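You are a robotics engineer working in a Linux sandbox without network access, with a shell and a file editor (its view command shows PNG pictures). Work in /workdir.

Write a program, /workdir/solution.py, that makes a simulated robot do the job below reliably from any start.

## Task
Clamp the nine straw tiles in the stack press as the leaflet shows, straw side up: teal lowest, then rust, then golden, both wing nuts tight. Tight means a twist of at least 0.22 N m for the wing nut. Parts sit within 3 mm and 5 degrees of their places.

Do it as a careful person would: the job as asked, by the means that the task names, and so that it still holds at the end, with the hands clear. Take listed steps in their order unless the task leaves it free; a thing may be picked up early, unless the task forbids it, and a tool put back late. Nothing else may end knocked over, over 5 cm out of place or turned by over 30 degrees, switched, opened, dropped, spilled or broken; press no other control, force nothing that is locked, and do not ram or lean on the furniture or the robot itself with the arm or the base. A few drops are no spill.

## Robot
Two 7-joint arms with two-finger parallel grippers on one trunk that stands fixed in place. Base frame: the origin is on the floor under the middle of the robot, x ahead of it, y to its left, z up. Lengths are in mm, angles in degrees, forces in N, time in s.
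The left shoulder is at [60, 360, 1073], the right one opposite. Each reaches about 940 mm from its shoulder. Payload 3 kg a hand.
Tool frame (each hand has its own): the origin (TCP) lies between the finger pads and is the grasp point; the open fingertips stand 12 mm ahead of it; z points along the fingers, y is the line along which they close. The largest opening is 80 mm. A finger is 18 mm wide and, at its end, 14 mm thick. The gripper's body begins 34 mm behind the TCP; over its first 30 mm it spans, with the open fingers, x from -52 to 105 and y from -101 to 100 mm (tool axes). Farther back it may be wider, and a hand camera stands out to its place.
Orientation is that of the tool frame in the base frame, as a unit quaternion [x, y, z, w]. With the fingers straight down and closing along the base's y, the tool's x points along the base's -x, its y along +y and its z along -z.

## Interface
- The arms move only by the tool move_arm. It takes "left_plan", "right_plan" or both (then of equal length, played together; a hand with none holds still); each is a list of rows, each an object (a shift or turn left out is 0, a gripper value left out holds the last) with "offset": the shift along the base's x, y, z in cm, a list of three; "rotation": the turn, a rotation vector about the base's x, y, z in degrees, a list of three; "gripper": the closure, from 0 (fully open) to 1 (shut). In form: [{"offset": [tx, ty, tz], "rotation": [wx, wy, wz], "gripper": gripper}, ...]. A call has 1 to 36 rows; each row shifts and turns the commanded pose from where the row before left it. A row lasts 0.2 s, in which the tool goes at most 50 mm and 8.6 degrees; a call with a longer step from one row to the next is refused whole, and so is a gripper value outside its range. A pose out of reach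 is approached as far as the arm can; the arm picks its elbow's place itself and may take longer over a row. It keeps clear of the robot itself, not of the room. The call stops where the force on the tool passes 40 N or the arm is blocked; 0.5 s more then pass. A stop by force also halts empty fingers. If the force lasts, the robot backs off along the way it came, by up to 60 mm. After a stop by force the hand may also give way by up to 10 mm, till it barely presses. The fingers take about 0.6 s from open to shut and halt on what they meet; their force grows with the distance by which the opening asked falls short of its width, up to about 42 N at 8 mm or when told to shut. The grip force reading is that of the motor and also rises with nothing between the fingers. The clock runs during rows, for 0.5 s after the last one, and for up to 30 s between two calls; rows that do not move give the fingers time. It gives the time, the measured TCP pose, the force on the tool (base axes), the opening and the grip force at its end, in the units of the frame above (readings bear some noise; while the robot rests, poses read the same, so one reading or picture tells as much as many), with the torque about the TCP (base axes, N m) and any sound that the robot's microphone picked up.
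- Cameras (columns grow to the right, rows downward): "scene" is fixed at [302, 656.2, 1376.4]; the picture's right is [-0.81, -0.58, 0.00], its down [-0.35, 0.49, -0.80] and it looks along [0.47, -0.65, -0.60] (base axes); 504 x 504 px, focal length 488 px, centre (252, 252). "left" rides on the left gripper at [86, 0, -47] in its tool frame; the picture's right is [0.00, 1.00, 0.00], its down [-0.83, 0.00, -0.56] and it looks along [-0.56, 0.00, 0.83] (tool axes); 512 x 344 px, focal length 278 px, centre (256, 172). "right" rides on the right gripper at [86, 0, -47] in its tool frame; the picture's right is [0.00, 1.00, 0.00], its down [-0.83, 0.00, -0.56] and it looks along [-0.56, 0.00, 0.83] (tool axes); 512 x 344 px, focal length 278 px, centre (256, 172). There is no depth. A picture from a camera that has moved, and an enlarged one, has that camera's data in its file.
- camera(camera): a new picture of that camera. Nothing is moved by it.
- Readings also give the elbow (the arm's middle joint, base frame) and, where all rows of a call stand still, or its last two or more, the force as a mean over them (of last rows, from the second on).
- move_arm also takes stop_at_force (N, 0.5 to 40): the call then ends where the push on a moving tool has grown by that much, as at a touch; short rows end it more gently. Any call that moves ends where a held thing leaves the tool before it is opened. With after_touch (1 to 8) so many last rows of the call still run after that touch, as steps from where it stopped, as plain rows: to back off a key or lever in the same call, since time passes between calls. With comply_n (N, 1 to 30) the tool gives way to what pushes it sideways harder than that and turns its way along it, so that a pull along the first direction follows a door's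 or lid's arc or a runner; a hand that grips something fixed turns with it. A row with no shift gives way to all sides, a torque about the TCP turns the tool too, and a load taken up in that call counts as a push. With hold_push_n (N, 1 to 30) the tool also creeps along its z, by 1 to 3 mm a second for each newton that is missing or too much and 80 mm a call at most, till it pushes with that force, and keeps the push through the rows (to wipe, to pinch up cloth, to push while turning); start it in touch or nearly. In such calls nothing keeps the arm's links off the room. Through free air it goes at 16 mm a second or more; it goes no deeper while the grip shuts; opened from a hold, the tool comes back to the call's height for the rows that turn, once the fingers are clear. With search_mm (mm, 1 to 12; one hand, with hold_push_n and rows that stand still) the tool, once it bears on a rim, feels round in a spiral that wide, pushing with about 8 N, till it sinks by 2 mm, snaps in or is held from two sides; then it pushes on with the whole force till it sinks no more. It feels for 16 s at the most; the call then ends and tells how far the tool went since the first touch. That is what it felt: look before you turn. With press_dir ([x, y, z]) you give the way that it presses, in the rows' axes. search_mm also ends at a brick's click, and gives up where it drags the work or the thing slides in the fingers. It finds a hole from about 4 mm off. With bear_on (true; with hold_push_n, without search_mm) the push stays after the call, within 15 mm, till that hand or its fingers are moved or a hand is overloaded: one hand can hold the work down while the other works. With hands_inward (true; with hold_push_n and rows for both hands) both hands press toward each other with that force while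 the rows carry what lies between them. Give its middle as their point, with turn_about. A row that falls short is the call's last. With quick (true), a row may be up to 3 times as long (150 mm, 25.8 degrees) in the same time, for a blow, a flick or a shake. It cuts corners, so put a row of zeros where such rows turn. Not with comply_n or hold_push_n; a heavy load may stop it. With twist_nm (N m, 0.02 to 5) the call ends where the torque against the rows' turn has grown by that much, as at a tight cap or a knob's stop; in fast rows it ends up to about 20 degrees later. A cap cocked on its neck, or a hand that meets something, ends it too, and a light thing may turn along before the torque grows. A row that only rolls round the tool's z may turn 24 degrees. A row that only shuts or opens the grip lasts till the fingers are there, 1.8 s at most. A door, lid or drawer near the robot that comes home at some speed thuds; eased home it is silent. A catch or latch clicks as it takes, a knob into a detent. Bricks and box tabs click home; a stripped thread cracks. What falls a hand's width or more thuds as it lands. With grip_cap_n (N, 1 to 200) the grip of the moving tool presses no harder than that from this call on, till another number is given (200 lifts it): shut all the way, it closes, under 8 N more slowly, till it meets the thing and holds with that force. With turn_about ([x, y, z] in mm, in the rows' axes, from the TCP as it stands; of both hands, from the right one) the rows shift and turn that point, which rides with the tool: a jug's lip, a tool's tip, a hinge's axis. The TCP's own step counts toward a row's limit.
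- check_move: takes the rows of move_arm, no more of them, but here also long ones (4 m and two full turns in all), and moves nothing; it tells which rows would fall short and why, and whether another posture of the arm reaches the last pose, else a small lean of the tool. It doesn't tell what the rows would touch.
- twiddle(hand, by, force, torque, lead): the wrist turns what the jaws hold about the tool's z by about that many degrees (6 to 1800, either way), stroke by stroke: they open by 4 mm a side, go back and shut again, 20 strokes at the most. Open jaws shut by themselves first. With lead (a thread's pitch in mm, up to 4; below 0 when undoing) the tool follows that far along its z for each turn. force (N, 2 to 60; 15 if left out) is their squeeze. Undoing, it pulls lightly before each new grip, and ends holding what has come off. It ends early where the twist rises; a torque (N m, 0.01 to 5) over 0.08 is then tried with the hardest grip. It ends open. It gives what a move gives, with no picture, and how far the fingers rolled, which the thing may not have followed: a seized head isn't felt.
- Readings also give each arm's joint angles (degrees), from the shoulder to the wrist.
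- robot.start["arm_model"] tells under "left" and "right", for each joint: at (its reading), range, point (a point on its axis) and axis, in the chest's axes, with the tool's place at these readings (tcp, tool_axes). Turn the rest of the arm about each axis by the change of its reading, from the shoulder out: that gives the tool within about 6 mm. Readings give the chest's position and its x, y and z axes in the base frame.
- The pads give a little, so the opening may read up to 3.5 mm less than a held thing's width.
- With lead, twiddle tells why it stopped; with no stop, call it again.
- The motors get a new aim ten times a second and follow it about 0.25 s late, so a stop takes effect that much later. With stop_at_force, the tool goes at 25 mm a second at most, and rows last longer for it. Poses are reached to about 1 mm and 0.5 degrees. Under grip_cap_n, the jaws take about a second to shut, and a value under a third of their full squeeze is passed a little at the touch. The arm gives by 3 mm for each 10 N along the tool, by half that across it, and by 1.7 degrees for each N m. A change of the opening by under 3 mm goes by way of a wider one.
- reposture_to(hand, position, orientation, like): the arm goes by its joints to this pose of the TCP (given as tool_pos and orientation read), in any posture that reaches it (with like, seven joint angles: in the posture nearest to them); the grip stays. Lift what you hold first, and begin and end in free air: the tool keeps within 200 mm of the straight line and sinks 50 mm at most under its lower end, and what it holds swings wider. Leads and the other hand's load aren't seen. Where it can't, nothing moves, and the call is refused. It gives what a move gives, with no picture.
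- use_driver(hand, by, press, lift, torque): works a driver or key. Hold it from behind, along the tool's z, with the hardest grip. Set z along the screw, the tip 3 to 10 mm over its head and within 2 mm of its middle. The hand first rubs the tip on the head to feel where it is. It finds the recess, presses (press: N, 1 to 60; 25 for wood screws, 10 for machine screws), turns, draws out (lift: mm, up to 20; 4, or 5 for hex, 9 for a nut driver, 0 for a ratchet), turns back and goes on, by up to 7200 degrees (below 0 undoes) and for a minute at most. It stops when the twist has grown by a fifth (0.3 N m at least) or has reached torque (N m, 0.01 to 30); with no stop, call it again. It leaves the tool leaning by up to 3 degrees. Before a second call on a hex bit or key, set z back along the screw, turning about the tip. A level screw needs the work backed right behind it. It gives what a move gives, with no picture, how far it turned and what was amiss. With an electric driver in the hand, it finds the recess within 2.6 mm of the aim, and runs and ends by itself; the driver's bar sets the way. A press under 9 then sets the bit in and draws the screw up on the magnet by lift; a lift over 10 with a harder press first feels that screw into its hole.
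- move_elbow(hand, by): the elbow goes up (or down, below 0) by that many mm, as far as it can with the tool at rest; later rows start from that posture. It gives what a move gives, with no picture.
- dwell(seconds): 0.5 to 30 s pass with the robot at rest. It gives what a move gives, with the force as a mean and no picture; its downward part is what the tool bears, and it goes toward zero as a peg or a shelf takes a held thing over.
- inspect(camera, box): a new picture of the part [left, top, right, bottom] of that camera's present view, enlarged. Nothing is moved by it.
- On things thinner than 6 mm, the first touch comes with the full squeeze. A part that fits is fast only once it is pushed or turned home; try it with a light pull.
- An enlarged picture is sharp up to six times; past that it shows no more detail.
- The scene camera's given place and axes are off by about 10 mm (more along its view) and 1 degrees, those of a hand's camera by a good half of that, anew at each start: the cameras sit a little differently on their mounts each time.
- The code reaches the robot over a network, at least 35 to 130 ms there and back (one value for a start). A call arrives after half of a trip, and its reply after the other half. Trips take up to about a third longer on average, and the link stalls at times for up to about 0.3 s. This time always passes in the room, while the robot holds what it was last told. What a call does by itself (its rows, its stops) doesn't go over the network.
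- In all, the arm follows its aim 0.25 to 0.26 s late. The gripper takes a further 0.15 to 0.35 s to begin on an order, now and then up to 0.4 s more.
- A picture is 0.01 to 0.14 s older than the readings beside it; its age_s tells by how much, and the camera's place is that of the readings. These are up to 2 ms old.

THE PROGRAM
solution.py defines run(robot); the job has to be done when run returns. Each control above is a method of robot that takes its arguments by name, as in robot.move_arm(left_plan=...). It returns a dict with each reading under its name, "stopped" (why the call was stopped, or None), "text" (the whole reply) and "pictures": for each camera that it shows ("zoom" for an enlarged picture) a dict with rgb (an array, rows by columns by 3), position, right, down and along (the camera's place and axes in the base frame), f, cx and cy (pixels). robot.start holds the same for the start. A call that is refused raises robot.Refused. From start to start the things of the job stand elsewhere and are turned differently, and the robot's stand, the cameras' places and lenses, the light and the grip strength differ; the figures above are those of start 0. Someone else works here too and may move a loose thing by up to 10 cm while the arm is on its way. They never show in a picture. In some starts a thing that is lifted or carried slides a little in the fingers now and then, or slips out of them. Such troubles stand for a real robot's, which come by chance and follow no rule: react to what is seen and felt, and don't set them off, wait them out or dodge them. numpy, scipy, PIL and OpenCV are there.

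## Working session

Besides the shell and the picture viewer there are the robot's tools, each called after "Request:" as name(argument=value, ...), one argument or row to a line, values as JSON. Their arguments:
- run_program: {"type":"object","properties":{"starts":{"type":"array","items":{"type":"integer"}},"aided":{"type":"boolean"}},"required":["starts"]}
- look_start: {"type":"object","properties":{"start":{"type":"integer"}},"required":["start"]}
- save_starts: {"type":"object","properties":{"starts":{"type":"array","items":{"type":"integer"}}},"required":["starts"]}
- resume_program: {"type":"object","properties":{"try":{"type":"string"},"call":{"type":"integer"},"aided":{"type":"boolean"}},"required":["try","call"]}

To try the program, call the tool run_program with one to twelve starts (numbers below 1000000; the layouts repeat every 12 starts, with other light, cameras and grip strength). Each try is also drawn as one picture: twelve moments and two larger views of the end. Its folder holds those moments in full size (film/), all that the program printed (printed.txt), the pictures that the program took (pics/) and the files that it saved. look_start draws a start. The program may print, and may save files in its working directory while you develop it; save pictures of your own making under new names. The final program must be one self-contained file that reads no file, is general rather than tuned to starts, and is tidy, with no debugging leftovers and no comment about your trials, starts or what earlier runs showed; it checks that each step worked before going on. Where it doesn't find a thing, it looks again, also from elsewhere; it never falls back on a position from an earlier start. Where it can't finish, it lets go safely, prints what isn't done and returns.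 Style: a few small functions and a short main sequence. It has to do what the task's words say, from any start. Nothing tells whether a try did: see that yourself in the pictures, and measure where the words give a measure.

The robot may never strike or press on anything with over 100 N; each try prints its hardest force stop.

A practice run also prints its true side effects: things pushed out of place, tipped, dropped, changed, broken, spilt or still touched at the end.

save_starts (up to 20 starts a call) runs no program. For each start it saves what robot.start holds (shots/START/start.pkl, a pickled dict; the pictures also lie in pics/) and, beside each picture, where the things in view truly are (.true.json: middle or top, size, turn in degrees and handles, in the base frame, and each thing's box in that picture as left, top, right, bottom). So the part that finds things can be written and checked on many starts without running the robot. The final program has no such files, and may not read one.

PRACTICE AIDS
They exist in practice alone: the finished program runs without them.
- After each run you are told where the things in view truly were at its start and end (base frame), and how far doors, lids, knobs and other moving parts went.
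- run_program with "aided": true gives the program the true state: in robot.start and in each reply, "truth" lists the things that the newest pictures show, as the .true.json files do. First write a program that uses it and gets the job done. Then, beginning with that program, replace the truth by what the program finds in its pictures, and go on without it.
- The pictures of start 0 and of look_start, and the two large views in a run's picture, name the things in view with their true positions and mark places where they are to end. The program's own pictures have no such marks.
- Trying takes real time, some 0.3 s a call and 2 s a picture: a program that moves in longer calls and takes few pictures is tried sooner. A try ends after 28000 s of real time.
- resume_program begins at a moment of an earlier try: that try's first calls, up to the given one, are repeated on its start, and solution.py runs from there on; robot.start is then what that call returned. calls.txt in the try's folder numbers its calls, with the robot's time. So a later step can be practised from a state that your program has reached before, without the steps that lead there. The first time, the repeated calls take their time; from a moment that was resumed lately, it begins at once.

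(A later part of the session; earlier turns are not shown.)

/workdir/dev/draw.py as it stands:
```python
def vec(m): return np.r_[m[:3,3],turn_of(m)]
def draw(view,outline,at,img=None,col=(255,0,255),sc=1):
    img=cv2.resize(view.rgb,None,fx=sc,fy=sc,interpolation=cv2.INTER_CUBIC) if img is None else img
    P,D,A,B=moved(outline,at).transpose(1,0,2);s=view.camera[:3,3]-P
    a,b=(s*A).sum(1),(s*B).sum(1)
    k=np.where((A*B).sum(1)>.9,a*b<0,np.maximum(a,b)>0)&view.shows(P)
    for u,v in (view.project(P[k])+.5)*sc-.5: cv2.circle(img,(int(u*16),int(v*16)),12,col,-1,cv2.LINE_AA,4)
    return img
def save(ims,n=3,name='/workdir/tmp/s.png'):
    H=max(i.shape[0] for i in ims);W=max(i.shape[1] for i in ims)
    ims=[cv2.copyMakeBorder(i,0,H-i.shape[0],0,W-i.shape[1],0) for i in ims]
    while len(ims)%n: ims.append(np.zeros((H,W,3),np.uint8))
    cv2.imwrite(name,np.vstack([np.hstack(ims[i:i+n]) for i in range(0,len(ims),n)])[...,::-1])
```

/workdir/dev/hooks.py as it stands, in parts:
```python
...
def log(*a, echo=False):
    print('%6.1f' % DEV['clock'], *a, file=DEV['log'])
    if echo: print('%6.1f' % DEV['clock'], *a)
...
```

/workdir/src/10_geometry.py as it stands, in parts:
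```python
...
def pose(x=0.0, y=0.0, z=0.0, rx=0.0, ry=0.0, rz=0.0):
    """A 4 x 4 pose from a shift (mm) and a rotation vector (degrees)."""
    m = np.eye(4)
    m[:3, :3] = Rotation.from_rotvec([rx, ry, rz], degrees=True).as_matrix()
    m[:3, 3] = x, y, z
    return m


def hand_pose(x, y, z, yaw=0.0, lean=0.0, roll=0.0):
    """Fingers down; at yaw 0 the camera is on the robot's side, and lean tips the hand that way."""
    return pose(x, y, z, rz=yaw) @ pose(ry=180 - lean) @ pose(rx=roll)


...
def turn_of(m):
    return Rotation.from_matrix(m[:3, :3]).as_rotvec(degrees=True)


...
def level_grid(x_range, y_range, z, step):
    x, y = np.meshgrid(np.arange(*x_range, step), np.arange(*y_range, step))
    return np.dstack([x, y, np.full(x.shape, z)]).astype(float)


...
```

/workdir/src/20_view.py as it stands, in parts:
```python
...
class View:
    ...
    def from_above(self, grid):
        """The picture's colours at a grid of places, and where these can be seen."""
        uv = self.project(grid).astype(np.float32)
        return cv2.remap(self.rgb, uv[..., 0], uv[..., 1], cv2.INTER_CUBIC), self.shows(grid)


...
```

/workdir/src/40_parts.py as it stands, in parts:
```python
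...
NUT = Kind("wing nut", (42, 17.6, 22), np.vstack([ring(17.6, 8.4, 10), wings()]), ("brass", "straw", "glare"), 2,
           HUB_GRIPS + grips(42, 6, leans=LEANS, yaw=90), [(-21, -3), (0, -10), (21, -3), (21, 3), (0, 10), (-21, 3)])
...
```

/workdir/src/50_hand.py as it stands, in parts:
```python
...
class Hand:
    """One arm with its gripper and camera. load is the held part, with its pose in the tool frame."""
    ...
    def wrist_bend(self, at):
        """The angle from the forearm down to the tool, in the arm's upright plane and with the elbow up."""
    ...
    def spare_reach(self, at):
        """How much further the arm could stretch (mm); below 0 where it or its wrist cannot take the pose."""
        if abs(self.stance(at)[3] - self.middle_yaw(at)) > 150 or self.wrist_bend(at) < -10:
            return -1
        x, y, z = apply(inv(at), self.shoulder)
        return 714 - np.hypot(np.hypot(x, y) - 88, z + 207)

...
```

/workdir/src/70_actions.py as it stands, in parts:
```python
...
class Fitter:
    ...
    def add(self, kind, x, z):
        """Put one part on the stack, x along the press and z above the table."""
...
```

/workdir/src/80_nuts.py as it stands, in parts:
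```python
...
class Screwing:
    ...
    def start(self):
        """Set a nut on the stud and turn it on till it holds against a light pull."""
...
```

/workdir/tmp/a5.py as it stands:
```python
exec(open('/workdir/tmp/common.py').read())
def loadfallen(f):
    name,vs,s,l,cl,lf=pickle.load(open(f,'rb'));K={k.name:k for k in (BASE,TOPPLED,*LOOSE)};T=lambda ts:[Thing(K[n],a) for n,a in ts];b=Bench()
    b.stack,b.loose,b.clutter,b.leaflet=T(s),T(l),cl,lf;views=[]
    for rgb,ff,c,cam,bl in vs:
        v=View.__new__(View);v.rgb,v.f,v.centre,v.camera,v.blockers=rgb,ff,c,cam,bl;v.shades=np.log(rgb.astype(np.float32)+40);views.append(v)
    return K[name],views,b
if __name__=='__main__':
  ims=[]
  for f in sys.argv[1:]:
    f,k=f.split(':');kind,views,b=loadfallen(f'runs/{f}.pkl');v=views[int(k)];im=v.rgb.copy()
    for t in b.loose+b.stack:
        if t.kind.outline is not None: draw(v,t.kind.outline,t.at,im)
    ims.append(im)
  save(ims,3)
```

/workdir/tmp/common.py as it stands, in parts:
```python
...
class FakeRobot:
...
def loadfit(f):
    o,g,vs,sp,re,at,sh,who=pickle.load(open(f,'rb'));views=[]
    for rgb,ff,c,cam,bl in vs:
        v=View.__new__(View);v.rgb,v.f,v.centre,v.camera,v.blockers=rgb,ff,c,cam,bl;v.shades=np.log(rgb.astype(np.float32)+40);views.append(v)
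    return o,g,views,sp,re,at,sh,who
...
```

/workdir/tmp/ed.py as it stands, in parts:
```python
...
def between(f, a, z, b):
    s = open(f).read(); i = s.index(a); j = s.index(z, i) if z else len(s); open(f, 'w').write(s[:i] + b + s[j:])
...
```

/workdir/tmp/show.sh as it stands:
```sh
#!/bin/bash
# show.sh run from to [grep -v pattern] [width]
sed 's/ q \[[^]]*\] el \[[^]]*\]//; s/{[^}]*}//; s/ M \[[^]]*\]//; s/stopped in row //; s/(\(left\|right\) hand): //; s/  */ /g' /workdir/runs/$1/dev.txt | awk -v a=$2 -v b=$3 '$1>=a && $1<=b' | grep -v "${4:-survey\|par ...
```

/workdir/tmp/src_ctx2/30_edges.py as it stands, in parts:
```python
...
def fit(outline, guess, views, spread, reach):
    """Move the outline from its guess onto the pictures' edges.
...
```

View /workdir/tmp/s.png

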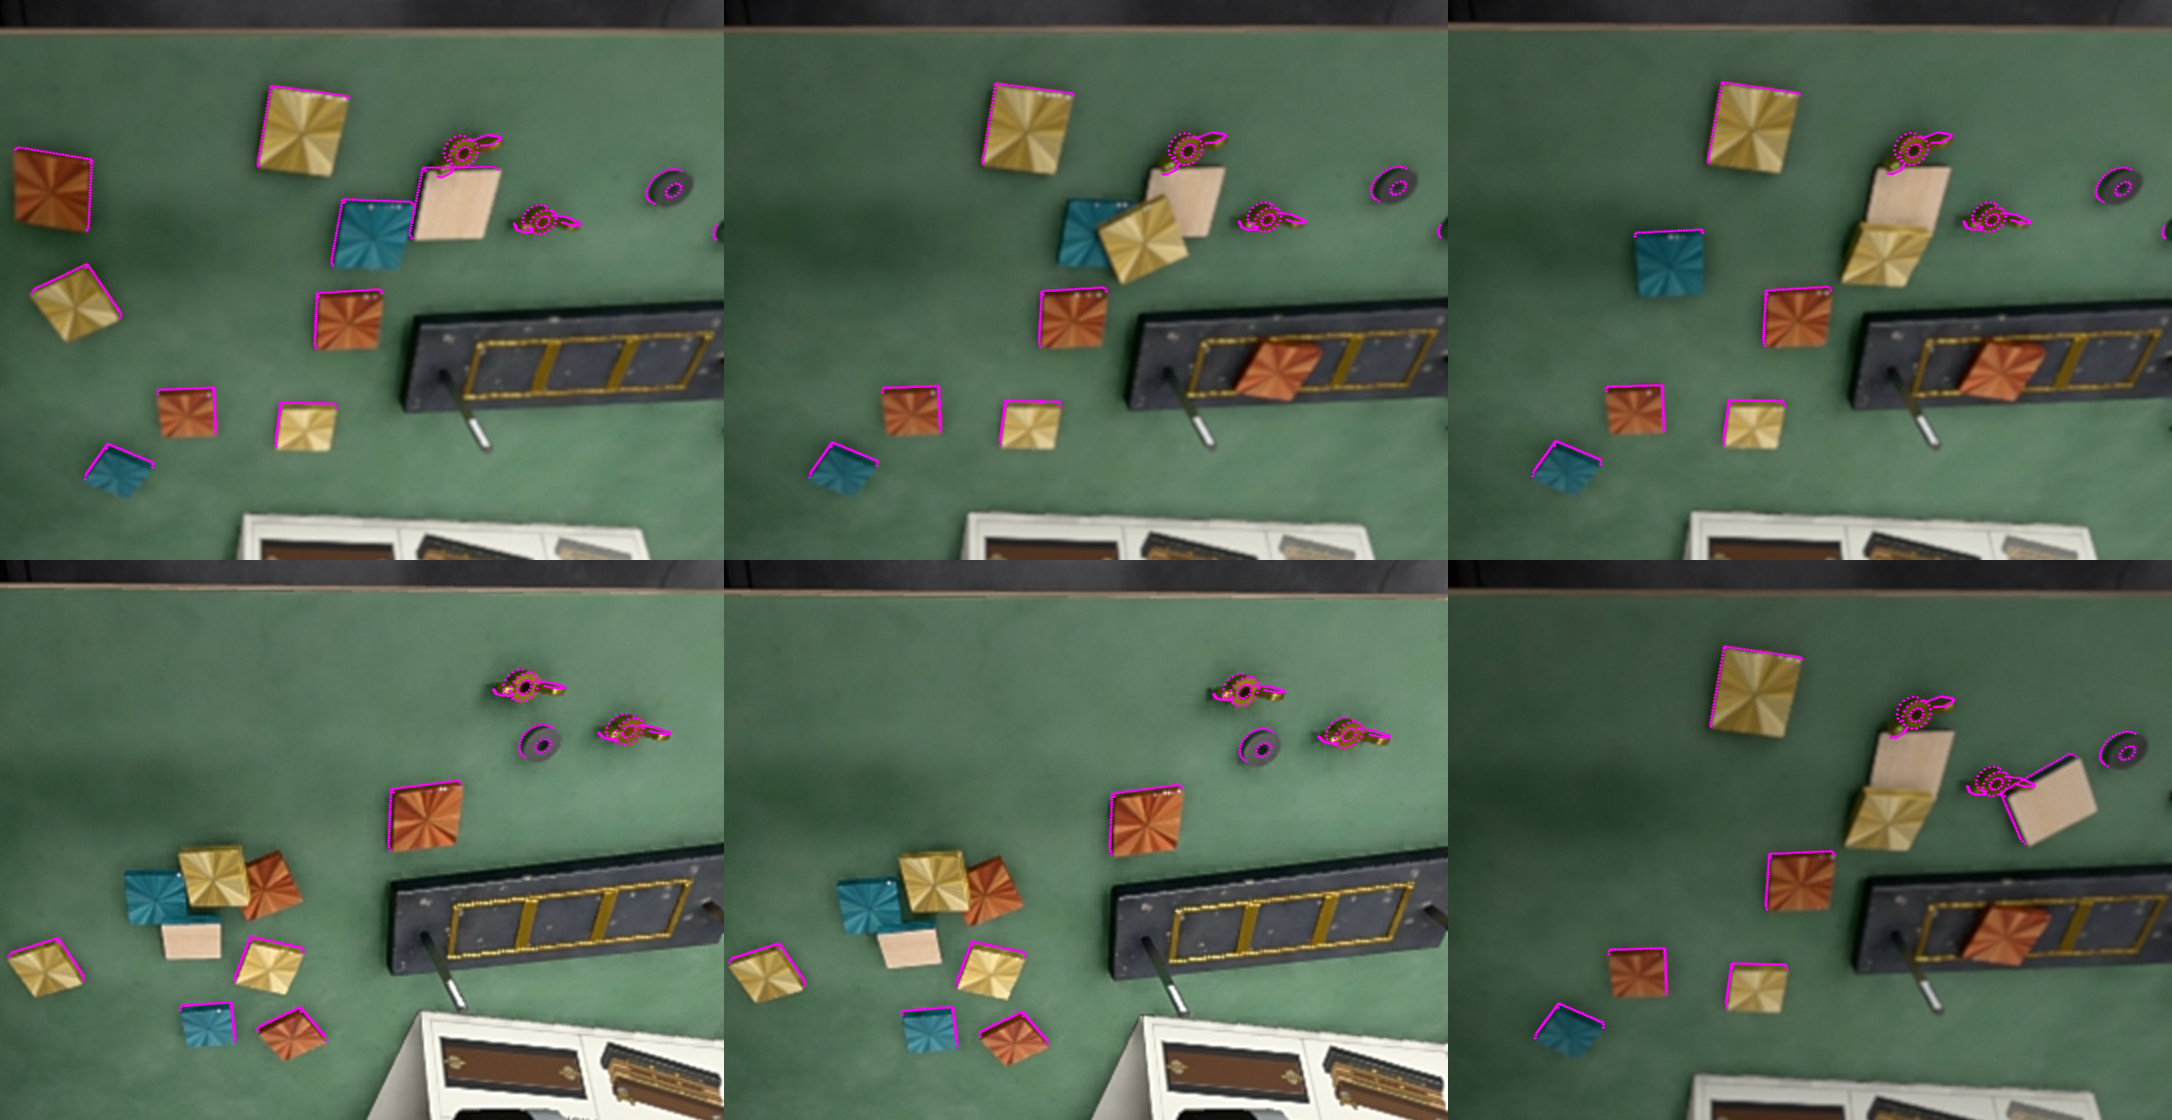

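```bash
cd /workdir; for d in runs/01[169]_* runs/018_* runs/021_*; do [ -f $d/dev.txt ] || continue; n=$(grep -c "carry \|relay " $d/dev.txt); awk -v d=$(basename $d) -v n=$n '/carry |relay /{c=$3" "$4; t=$1} /left t(he tool)?|slipped out/ && !/TROUBLE the (left|right)/ && $1-last>3 {last=$1; s=$0; sub(/ q \[.*el \[[^]]*\]/,"",s); sub(/F \[.*M \[[^]]*\]/,"",s); print d, n, c, "dt", $1-t, substr(s,1,130)}' $d/dev.txt; done | grep -v "aim.go 3[0-9] .* 88[0-9]" | head -40; cat runs/0{11,16,18,19,21}_*/dev.txt | grep -c "carry \|relay "
```

```text
016_start0 29 wing nut dt 21.5 2032.4 r take.rise 6  [ 779.6 -208.5  800.2   65.5    0.3    0. ] w 0.2  stopped in row 6 (right hand): the held thing left the to
016_start11 30 wing nut dt 20.7 2755.0 r take.rise 6  [ 690.6 -150.2  799.1   75.7   -0.    -0.2] w 0.0  stopped in row 6 (right hand): the held thing left the to
019_start11 17 caul left dt 10  305.9 l aim.go 19  [736.2 365.3 889.3 -82.9   0.2  -0.1] w 0.1  stopped in row 8 (left hand): the held thing left the tool; the c
019_start11 17 rust tile dt 13.3  428.4 SOUND -0.0005], [0.0001, 0.0005, 1.0]] heard: thud stopped in row 12 (right hand): the held thing left the
019_start11 17 rust tile dt 10.3  863.1 SOUND -0.0008], [0.0002, 0.0008, 1.0]] heard: thud stopped in row 8 (right hand): the held thing left the 
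019_start121 10 toppled wing dt 9.4  243.3 r take.rise 6  [653.5  59.5 800.3   8.7  31.2  -0.1] w 0.0  stopped in row 6 (right hand): the held thing left the tool; th
019_start121 10 toppled wing dt 8.1  453.9 l take.rise 6  [590.5 -64.8 800.8  -3.6  30.9  -0. ] w 0.3  stopped in row 6 (left hand): the held thing left the tool; the
019_start8 3 teal tile dt 12.6  289.4 SOUND  -0.001], [-0.0002, 0.001, 1.0]] heard: thud stopped in row 14 (right hand): the held thing left the
021_start100 8 caul left dt 7.2  192.7 l take.rise 6  [ 809.3  351.7  797.4 -115.9    0.    -0.3] w 0.0  stopped in row 6 (left hand): the held thing left the too
021_start15 18 wing nut dt 35 1484.5 r aim.go 31  [ 759.7 -146.8  894.2  -30.7    0.2   -0.4] w 0.3  stopped in row 4 (right hand): the held thing left the tool
021_start16 15 wing nut dt 27.8  977.4 l set_down.go 15  [ 761.7   77.7  895.8 -159.4    0.4    0.2] w 0.1  stopped in row 4 (left hand): the held thing left the 
021_start17 21 teal tile dt 7  581.2 r take.rise 6  [ 626.2 -217.7  801.9   81.8   -9.8   -0. ] w 0.1  stopped in row 6 (right hand): the held thing left the to
021_start17 21 caul left dt 12.4  933.2 l aim.go 34  [754.6 201.4 890.   76.7  -0.2   0.1] w 0.2  stopped in row 8 (left hand): the held thing left the tool; the c
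021_start18 18 pressure bar dt 9.6  761.6 l aim.go 20  [838.8 366.3 890.5 -87.6   0.3  -0.3] w 0.0  stopped in row 7 (left hand): the held thing left the tool; the c
021_start18 18 washer left dt 7  835.6 TROUBLE the washer has slipped out
021_start18 18 wing nut dt 39.2  973.2 l aim.go 31  [ 752.3   81.9  894.9 -114.3    0.2   -0.4] w 0.0  stopped in row 4 (left hand): the held thing left the tool;
474
```

```bash
cd /workdir; python3 - <<'E'
import re,glob
for d in sorted(glob.glob('runs/021_*')):
    best={'l':(0,''),'r':(0,'')}
    for l in open(d+'/dev.txt'):
        m=re.search(r'^ *([\d.]+) ([lr]) (\S+) .*el \[ *(-?\d+) +(-?\d+) +(-?\d+)\]',l)
        if m and abs(int(m[5]))>best[m[2]][0]: best[m[2]]=(abs(int(m[5])),m[1]+' '+m[3]+' z'+m[6]+' '+re.sub(' +',' ',re.search(r'\[[^\]]*\] w',l)[0]))
    print(d[14:],best['l'],best['r'])
E
tmp/show.sh 021_start105 750 835 'survey\|park\|find_fallen\|set_width\|settle' 130;  grep "stand_up\|set_down" runs/021_start105/dev.txt | sed -n 3,7p | grep -o "q \[.*el \[[^]]*\]"
```

```text
100 (421, '387.8 park.travel z1390 [398.9 339.2 959.9 -0.1 -0.2 0. ] w') (531, '1681.2 recover.rise z1238 [ 740.9 -379.9 866.1 120.2 -3.1 40.7] w')
105 (400, '548.7 take.move z1202 [752.3 379.6 754.5 -90.3 0.2 -0.1] w') (535, '1364.3 drag.bear_down z1207 [ 710.3 -441.4 763.3 174.7 -10.3 -0.1] w')
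12 (518, '1382.6 park.travel z1355 [399.8 340. 960. 0.2 -0.1 0.1] w') (436, '356.8 take.settle z1258 [ 654.9 -247.3 770.9 66.6 25.4 -0.2] w')
13 (445, '203.1 park.travel z1380 [400. 340.9 960.1 0. 0.5 -0. ] w') (460, '261.0 approach.go z1156 [ 894.1 -415.9 879. 182.8 -25.1 -0. ] w')
14 (349, '71.2 park.travel z1392 [398.4 344.6 959.4 -0.1 -0. -0.2] w') (469, '1382.3 park.travel z1373 [ 399.1 -341.2 961.4 0. -0.1 -0. ] w')
15 (415, '1213.1 approach.set_width z1389 [398.2 339.7 959.2 -0.1 -0.1 0. ] w') (433, '983.1 take.settle z1213 [ 740.8 -433.6 756.8 109.7 -5.1 -0.1] w')
16 (415, '293.3 take.settle z1283 [632.8 382.7 770.9 -82.5 -0. -0. ] w') (467, '230.1 approach.go z1134 [ 831.1 -387.6 801.1 171.6 -5. 0.3] w')
17 (430, '2239.1 survey.set_width z1385 [399.7 340.8 960.2 -0.3 0.1 0.1] w') (508, '390.4 park.travel z1358 [ 401.5 -341. 960.6 0. -0.1 -0.2] w')
18 (413, '722.1 drag.rise z1181 [ 834.7 324.6 811.3 -182.5 -15.2 -0.1] w') (451, '190.4 take.settle z1192 [ 756.2 -313.9 757.6 75.2 20.2 -0.3] w')
19 (344, '52.1 survey.go z1391 [ 591.1 279.6 1080.1 -0.2 -0.3 0. ] w') (458, '188.2 approach.go z1210 [ 752. -300.4 803.2 81.8 20. -0. ] w')
202 (354, '65.5 park.travel z1393 [400.6 339.8 960.6 0. -0. 0.1] w') (409, '246.8 take.move z1276 [ 634. -386.6 754.6 80.9 0.3 -0. ] w')
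203 (348, '369.4 survey.go z1393 [ 588.9 279.4 1078.8 0.3 -0.1 -0. ] w') (406, '177.8 take.set_width z1273 [ 644.4 -419.5 755.4 14. -0.2 0.1] w')
 750.7 l approach.go 22 [620.3 -74.4 798.7 -67.3 9.9 0.2] w 51.0 F [ 0.3 -0.6 0.3] 
 750.7 match 32 toppled wing nut [623.9 -80. 740. 0. 0. 24.5] 0.89
 750.7 carry toppled wing nut left 27 [621.4 -74.5 753.9 -65.5 10. -0. ] [621.4 -74.2 753.9 -67.5 10. -0. ]
 754.8 l take.move 7 [622.2 -74.8 755.2 -65.5 10.2 -0.1] w 51.0 F [-0.2 0.2 1.6] 
 765.4 l take.rise 6 [618.6 -72.2 789.4 -65.4 9.8 -0. ] w 39.3 F [-0.1 0.2 -0.2] 
 765.4 stand up
 770.7 l stand_up.go 20 [ 780.2 18. 939.9 -167.4 -0. -0. ] w 39.3 F [ 0. 0.2 -0.2] 
 775.5 l set_down.go 18 [ 773.9 16.9 878.9 -169.1 -85. 1.7] w 39.3 F [0.3 0.1 0. ] 
 776.8 l set_down.go 4 [ 774.5 16.5 838.2 -168.3 -84.9 0.8] w 39.3 F [-0.1 0.2 -0.7] 
 779.4 l set_down.bear_down 10 [ 774.7 15.9 830.5 -168.3 -84.9 0.8] w 39.3 F [-0.1 0. -0.3] 
 782.9 l release.rise 6 [ 774.3 15.8 874.7 -168.3 -84.9 0.8] w 49.2 F [0. 0.1 0.4] 
 787.2 l stand_up.go 18 [ 780.4 18.2 940.1 -167. -0.1 0.2] w 49.2 F [-0. 0.5 0.4] 
 787.2 put right wing nut [781. 17.3 809.4 0. 0. -77.5]
 800.8 r approach.go 23 [779.7 16.9 872.4 12.3 10.2 -0.1] w 52.5 F [0.8 0. 0.2] 
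 800.8 match 33 wing nut [779.9 13.9 810. 0. 0. -79.5] 0.47
 800.8 fit 34 approach. change [-2.59, 2.77, 0.68, 0.0, 0.01, -12.55] share 0.69 at [782.2 17. 810.7 0. 0. -92. ]
 800.8 carry wing nut right 11 [780.1 17.1 830.1 -2. 10. -0. ] [779. 16.9 828.8 12.5 10. -0. ]
 806.9 r take.move 8 [780.1 16.1 831.9 -2.1 10.1 0.2] w 52.5 F [ 0.3 -0.3 -0.3] 
 811.6 r take.rise 6 [780.2 17.5 873.9 -2.1 10.1 0.2] w 40.1 F [-0.1 0.3 -0.3] 
 814.6 r set_down.go 11 [686.8 -61. 850.6 -7.1 9.6 -0. ] w 40.1 F [-0.2 -0.1 -0.3] 
 816.4 r set_down.go 6 [687.9 -58.9 771.4 -7.6 10. -0.2] w 40.1 F [ 0. 0.1 -0.8] 
 819.0 r set_down.bear_down 10 [688. -59.3 762.7 -7.6 10. -0.2] w 40.1 F [ 0.1 0. -0.2] 
 822.5 r release.rise 6 [687.8 -58.9 807. -7.6 10. -0.2] w 50.3 F [-0.1 0.1 0.2] 
q [  5  33   3 122 -30  27 -61] el [ 300  332 1292]
q [  6  34   2 122 -31  26 -60] el [ 302  331 1289]
q [ 33  49  18  65 -20  77 -29] el [ 286 -177 1221]
q [ 35  63  15  63 -23  64 -27] el [ 305 -157 1141]
q [ 35  64  15  63 -23  64 -27] el [ 309 -157 1137]
```

```bash
cd /workdir; cat > tmp/a7.py <<'E'
__name__='x';exec(open('/workdir/tmp/a5.py').read())
ims=[]
for n in (33,42,44):
    o,g,views,sp,re,at,sh,who=loadfit(f'runs/021_start105/fit{n:03d}.pkl');v=views[0]
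    res=[]
    for turn in range(-45,46,15):
        at,sh=fit(NUT.outline,g@pose(rz=turn),[v],(8,8,.7,.1,.1,10),10); res.append((sh,at))
    print([ (round(s,2),*np.round(vec(a)[[0,1,5]]).tolist()) for s,a in res])
    sh,at=max(res,key=lambda r:r[0]); ims.append(draw(v,NUT.outline,at,sc=3)[400:800,500:1000])
save(ims,3)
# tint of the backs
def tint(v,p):
    logs=lambda c:(lambda l:np.stack([l[...,0]-l[...,1],l[...,2]-l[...,1],l[...,1]],-1))(np.log(c+8.))
    px=logs(v.rgb[::4,::4]).reshape(-1,3);g=px[(px[:,:2]<-.07).all(1)];t=np.median(g[g[:,2]>=np.median(g[:,2])],0)
    c,s=v.from_above(level_grid((p[0]-15,p[0]+15),(p[1]-15,p[1]+15),750,2));a=(logs(c)-t)[s]
    return (np.median(a,0),a.std(0)) if len(a) else None
for f,ps in (('202/fallen004',[(643,-113),(595,-221),(850,-195),(737,-172)]),('202/fallen019',[(669,-4),(650,300)]),('203/fallen046',[(815,-280),(834,-227)])):
    kind,views,b=loadfallen(f'runs/021_start{f}.pkl')
    for p in ps: print(f,p,*[tint(v,p) for v in views[:2]])
E
python3 tmp/a7.py | sed 's/array//g; s/np.float64//g'
```

```text
[((0.55), 782.0, 17.0, -113.0), ((0.75), 782.0, 17.0, -95.0), ((0.76), 782.0, 17.0, -94.0), ((0.72), 782.0, 17.0, -94.0), ((0.51), 782.0, 17.0, -82.0), ((0.54), 783.0, 17.0, -54.0), ((0.55), 782.0, 17.0, -21.0)]
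[((0.57), 783.0, 18.0, -130.0), ((0.57), 783.0, 18.0, -101.0), ((0.58), 783.0, 18.0, -85.0), ((0.76), 783.0, 17.0, -60.0), ((0.75), 783.0, 17.0, -60.0), ((0.75), 783.0, 17.0, -60.0), ((0.6), 783.0, 18.0, -43.0)]
[((0.66), 784.0, 18.0, -114.0), ((0.66), 784.0, 18.0, -81.0), ((0.78), 783.0, 18.0, -61.0), ((0.82), 783.0, 18.0, -60.0), ((0.79), 783.0, 18.0, -60.0), ((0.63), 784.0, 18.0, -42.0), ((0.6), 784.0, 18.0, -7.0)]
202/fallen004 (643, -113) (([0.4 , 0.05, 0.49]), ([0.01, 0.01, 0.02])) (([0.4 , 0.04, 0.35]), ([0.01, 0.01, 0.03]))
202/fallen004 (595, -221) (([ 0.43, -0.42,  0.19]), ([0.03, 0.16, 0.13])) (([ 0.42, -0.36,  0.22]), ([0.03, 0.13, 0.13]))
202/fallen004 (850, -195) (([ 0.41, -0.25,  0.43]), ([0.02, 0.08, 0.09])) (([ 0.41, -0.29,  0.31]), ([0.02, 0.09, 0.11]))
202/fallen004 (737, -172) (([ 0.85, -0.37, -0.29]), ([0.09, 0.07, 0.18])) (([ 0.87, -0.45, -0.42]), ([0.09, 0.09, 0.19]))
202/fallen019 (669, -4) (([0.4 , 0.06, 0.56]), ([0.01, 0.01, 0.01])) (([0.41, 0.03, 0.26]), ([0.01, 0.01, 0.02]))
202/fallen019 (650, 300) None (([-0.  , -0.04, -0.23]), ([0.04, 0.04, 0.06]))
203/fallen046 (815, -280) (([0.37, 0.04, 0.43]), ([0.16, 0.03, 0.27])) (([0.34, 0.03, 0.27]), ([0.36, 0.05, 0.45]))
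203/fallen046 (834, -227) (([ 0.41, -0.28,  0.39]), ([0.03, 0.09, 0.11])) (([ 0.41, -0.33,  0.25]), ([0.03, 0.11, 0.12]))
```

View /workdir/tmp/s.png

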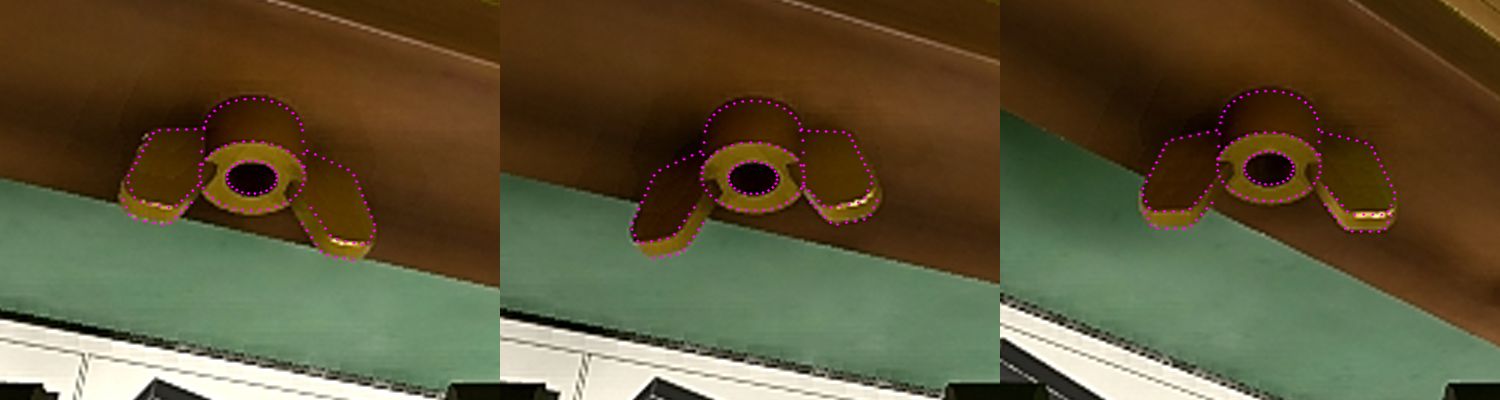

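```bash
cd /workdir; f(){ awk -v a=$2 -v b=$3 -v s=$4 '$1>=a && $1<=b && $2==s' runs/$1/dev.txt | grep "go \|travel\|rise" | sed 's/ w .* q / q /; s/  */ /g' | cut -c1-150; }; f 021_start17 150 470 r | tail -12; echo;  f 021_start12 1040 1480 l | grep -v " 3 \[" | head -16
```

```text
 221.3 r aim.go 8 [763.1 -2.2 828.4 -8. 25. -0.1] q [ 53 59 -32 80 19 28 31] el [ 277 -140 1177] 
 222.5 r aim.go 3 [761.8 -1.7 825.3 -7.6 25. -0.1] q [ 53 59 -32 80 19 27 31] el [ 277 -138 1173] 
 295.3 r aim.go 8 [761.2 -1.7 828.5 -7.5 24.7 0.1] q [ 52 58 -30 80 17 28 32] el [ 278 -140 1180] 
 372.3 r set_down.go 10 [669.2 62.6 826.7 -7.6 24.8 0.1] q [ 65 52 -33 93 13 24 43] el [ 222 -114 1211] 
 373.9 r set_down.go 5 [671. 62.1 771. -7.7 25.2 0.2] q [ 63 59 -30 90 14 20 44] el [ 236 -103 1175] 
 380.2 r release.rise 6 [671.7 62.3 806.9 -7.7 25.2 0.2] q [ 64 54 -32 92 13 22 44] el [ 228 -108 1198] 
 383.8 r recover.rise 6 [669.9 62. 852.4 -7.7 25.2 0.2] q [ 66 49 -34 94 11 26 43] el [ 217 -118 1225] 
 390.4 r park.travel 22 [ 401.5 -341. 960.6 0. -0.1 -0.2] q [ 46 -37 -48 161 -35 50 29] el [ 6 -508 1358] 

1059.6 l leave.rise 6 [ 780.1 102.2 904.5 -154.3 0.2 -0.1] q [ 4 53 24 65 -21 65 -125] el [ 353 302 1198] 
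1071.2 l park.travel 28 [402.1 340.4 960. -0.3 0.2 -0.3] q [ -8 -26 13 163 8 42 -3] el [ -10 332 1387] 
1301.8 l grip.go 21 [780.7 103. 900.8 25.4 0.1 0. ] q [ 10 52 14 65 -12 63 50] el [ 349 286 1205] 
1318.1 l leave.rise 6 [ 779.7 104.9 902.4 -154.5 0.1 -0.2] q [ -5 59 42 65 -38 69 -119] el [ 367 336 1184] 
1325.9 l park.travel 28 [400.9 339. 959.1 0.1 0.2 0.1] q [-30 -32 38 162 27 46 -16] el [ -11 258 1375] 
1360.6 l grip.go 21 [780.6 103.6 898.1 25.5 0.4 -0. ] q [ 0 56 33 65 -30 66 57] el [ 362 319 1192] 
1376.2 l leave.rise 6 [780.1 102.6 902.7 -98.4 -0. -0.2] q [ -8 62 50 63 -46 72 -60] el [ 371 346 1174] 
1382.6 l park.travel 21 [399.8 340. 960. 0.2 -0.1 0.1] q [-131 37 130 161 -36 51 30] el [ 4 518 1355] 
1411.7 l grip.go 21 [780.1 103. 901.1 -98.5 0.2 -0.1] q [-135 -59 137 64 38 69 -94] el [ 315 188 1181] 
1472.2 l leave.rise 6 [ 782.4 102.8 903.8 -152.6 -0.5 0.2] q [-135 -59 136 63 38 69 -148] el [ 312 191 1179] 
1479.8 l park.travel 27 [399.2 340.4 961.4 0.1 0.2 -0.5] q [-56 -55 64 159 54 64 -36] el [ -10 119 1283] 
```

```bash
cd /workdir; cat > tmp/ik.py <<'E'
exec(open('/workdir/tmp/common.py').read())
R=FakeRobot(0)
def mk(side):
    m=R.start['arm_model'][side];P=np.array(m['point'],float)+R.start['chest position'];A=np.array(m['axis'],float);q0=np.array(m['at'],float)
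    T0=np.eye(4);T0[:3,:3]=Rotation.from_matrix(np.array(m['tool_axes']).T).as_matrix();T0[:3,3]=np.add(m['tcp'],R.start['chest position'])
    def fk(q):
        T=np.eye(4)
        for p,a,d in zip(P,A,q-q0): T=T@pose(*p)@pose(0,0,0,*(a/norm(a)*d))@pose(*-p)
        return T@T0
    return fk,q0,np.array(m['range'],float)
def follow(side,poses):
    fk,q,rg=mk(side);worst=999
    for T in poses:
        def res(x):
            F=fk(x);return np.r_[F[:3,3]-T[:3,3],5*turn_of(F@inv(T)),0.05*(x-q),0.03*x[2]]
        q=least_squares(res,q).x; worst=min(worst,(q-rg[:,0]).min(),(rg[:,1]-q).min())
    return np.int32(q),round(worst)
if __name__=='__main__':
  print(mk('left')[2].T,mk('right')[2].T)
  for side in ('right','left'):
    h=Hand(R,side);s=h.sign;home=hand_pose(400,340*s,960)
    for yaw,lean,roll in ((0,0,-90*s),(0,45,-90*s),(0,-45,-90*s),(-90*s,85,0),(-180*s,45,90*s),(-180*s,0,90*s)):
        end=hand_pose(640,10*s,980,yaw,lean,roll)
        path=[hand_pose(*x) for x in np.r_[h.between(h.at,home),h.between(home,end)]]
        print(side,yaw,lean,roll,end[:3,2].round(2),end[:3,0].round(2),*follow(side,path))
E
python3 tmp/ik.py
```

```text
[[-164.  -99. -164.    6. -164.  -33. -209.]
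 [ 164.   99.  164.  174.  164.  179.  119.]] [[-164.  -99. -164.    6. -164.  -33. -209.]
 [ 164.   99.  164.  174.  164.  179.  119.]]
right 0 0 90 [ 0. -1. -0.] [-1.  0. -0.] [ 62  89 -65  26 -14 124  12] 9
right 0 45 90 [ 0. -1. -0.] [-0.71  0.   -0.71] [ 61  89 -65  26 -15 124  57] 10
right 0 -45 90 [-0. -1. -0.] [-0.71  0.    0.71] [ 62  91 -73  26  -7 123 -33] 7
right 90 85 0 [ 0.    1.   -0.09] [-0.   -0.09 -1.  ] [ 133  -85  -98  114   12   22 -104] 9
right 180 45 -90 [-0. -1. -0.] [ 0.71 -0.   -0.71] [  63   93  -78   26   -3  123 -215] -6
right 180 0 -90 [-0. -1. -0.] [ 1. -0. -0.] [  63   92  -77   26   -3  123 -169] 6
left 0 0 -90 [ 0.  1. -0.] [-1.  0. -0.] [ 62  89 -66  26 -14 124  12] 9
left 0 45 -90 [ 0.  1. -0.] [-0.71  0.   -0.71] [ 62  89 -65  26 -14 124  57] 9
left 0 -45 -90 [-0.  1. -0.] [-0.71  0.    0.71] [ 62  91 -73  26  -7 123 -34] 7
left -90 85 0 [ 0.   -1.   -0.09] [-0.    0.09 -1.  ] [ 133  -85  -98  115   10   22 -103] 9
left -180 45 90 [-0.  1. -0.] [ 0.71  0.   -0.71] [  63   93  -78   26   -3  123 -215] -6
left -180 0 90 [-0.  1. -0.] [ 1.  0. -0.] [  63   93  -78   26   -3  123 -170] 6
```

```bash
cd /workdir; cat > tmp/ik2.py <<'E'
__name__='x';exec(open('/workdir/tmp/ik.py').read())
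side='right';h=Hand(R,side);s=h.sign;home=hand_pose(400,340*s,960)
for yaw,lean,roll in ((0,0,90*s),(0,45,90*s),(0,-45,90*s),(-90*s,85,0),(-180*s,45,-90*s),(-180*s,0,-90*s)):
  for x,z in ((640,980),(640,1050)):
        end=hand_pose(x,10*s,z,yaw,lean,roll)
        path=[hand_pose(*x) for x in np.r_[h.between(h.at,home),h.between(home,end)]]
        print(side,yaw,lean,roll,z,end[:3,2].round(2),end[:3,0].round(2),*follow(side,path),round(h.spare_reach(end)),round(h.wrist_bend(end)))
E
python3 tmp/ik2.py
```

```text
right 0 0 -90 980 [ 0.  1. -0.] [-1.  0. -0.] [ 11  32   4 108 100  78 -52] 10 -1 -48
right 0 0 -90 1050 [ 0.  1. -0.] [-1.  0. -0.] [ 12  24   2 109 100  78 -45] 10 -1 -43
right 0 45 -90 980 [ 0.  1. -0.] [-0.71  0.   -0.71] [ 14  32   0 108 101  80 -96] 10 -1 -48
right 0 45 -90 1050 [ 0.  1. -0.] [-0.71  0.   -0.71] [ 16  24   0 109 101  79 -90] 10 -1 -43
right 0 -45 -90 980 [-0.  1. -0.] [-0.71  0.    0.71] [  9  32   6 108  99  78  -7] 10 -1 -48
right 0 -45 -90 1050 [-0.  1. -0.] [-0.71  0.    0.71] [ 11  24   4 109  99  77  -1] 10 -1 -43
right 90 85 0 980 [ 0.    1.   -0.09] [-0.   -0.09 -1.  ] [ 133  -85  -98  114   12   22 -104] 9 -1 -39
right 90 85 0 1050 [ 0.    1.   -0.09] [-0.   -0.09 -1.  ] [ 132  -77  -94  115   18   23 -102] 9 -1 -34
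right 180 45 90 980 [-0.  1. -0.] [ 0.71 -0.   -0.71] [  14   32    0  108 -258   80  173] -94 -1 -48
right 180 45 90 1050 [-0.  1. -0.] [ 0.71 -0.   -0.71] [  17   24   -2  110 -258   79  179] -94 -1 -43
right 180 0 90 980 [ 0.  1. -0.] [ 1. -0. -0.] [  14   32    0  108 -258   80  127] -94 -1 -48
right 180 0 90 1050 [ 0.  1. -0.] [ 1. -0. -0.] [  16   24   -1  109 -258   79  134] -95 -1 -43
```

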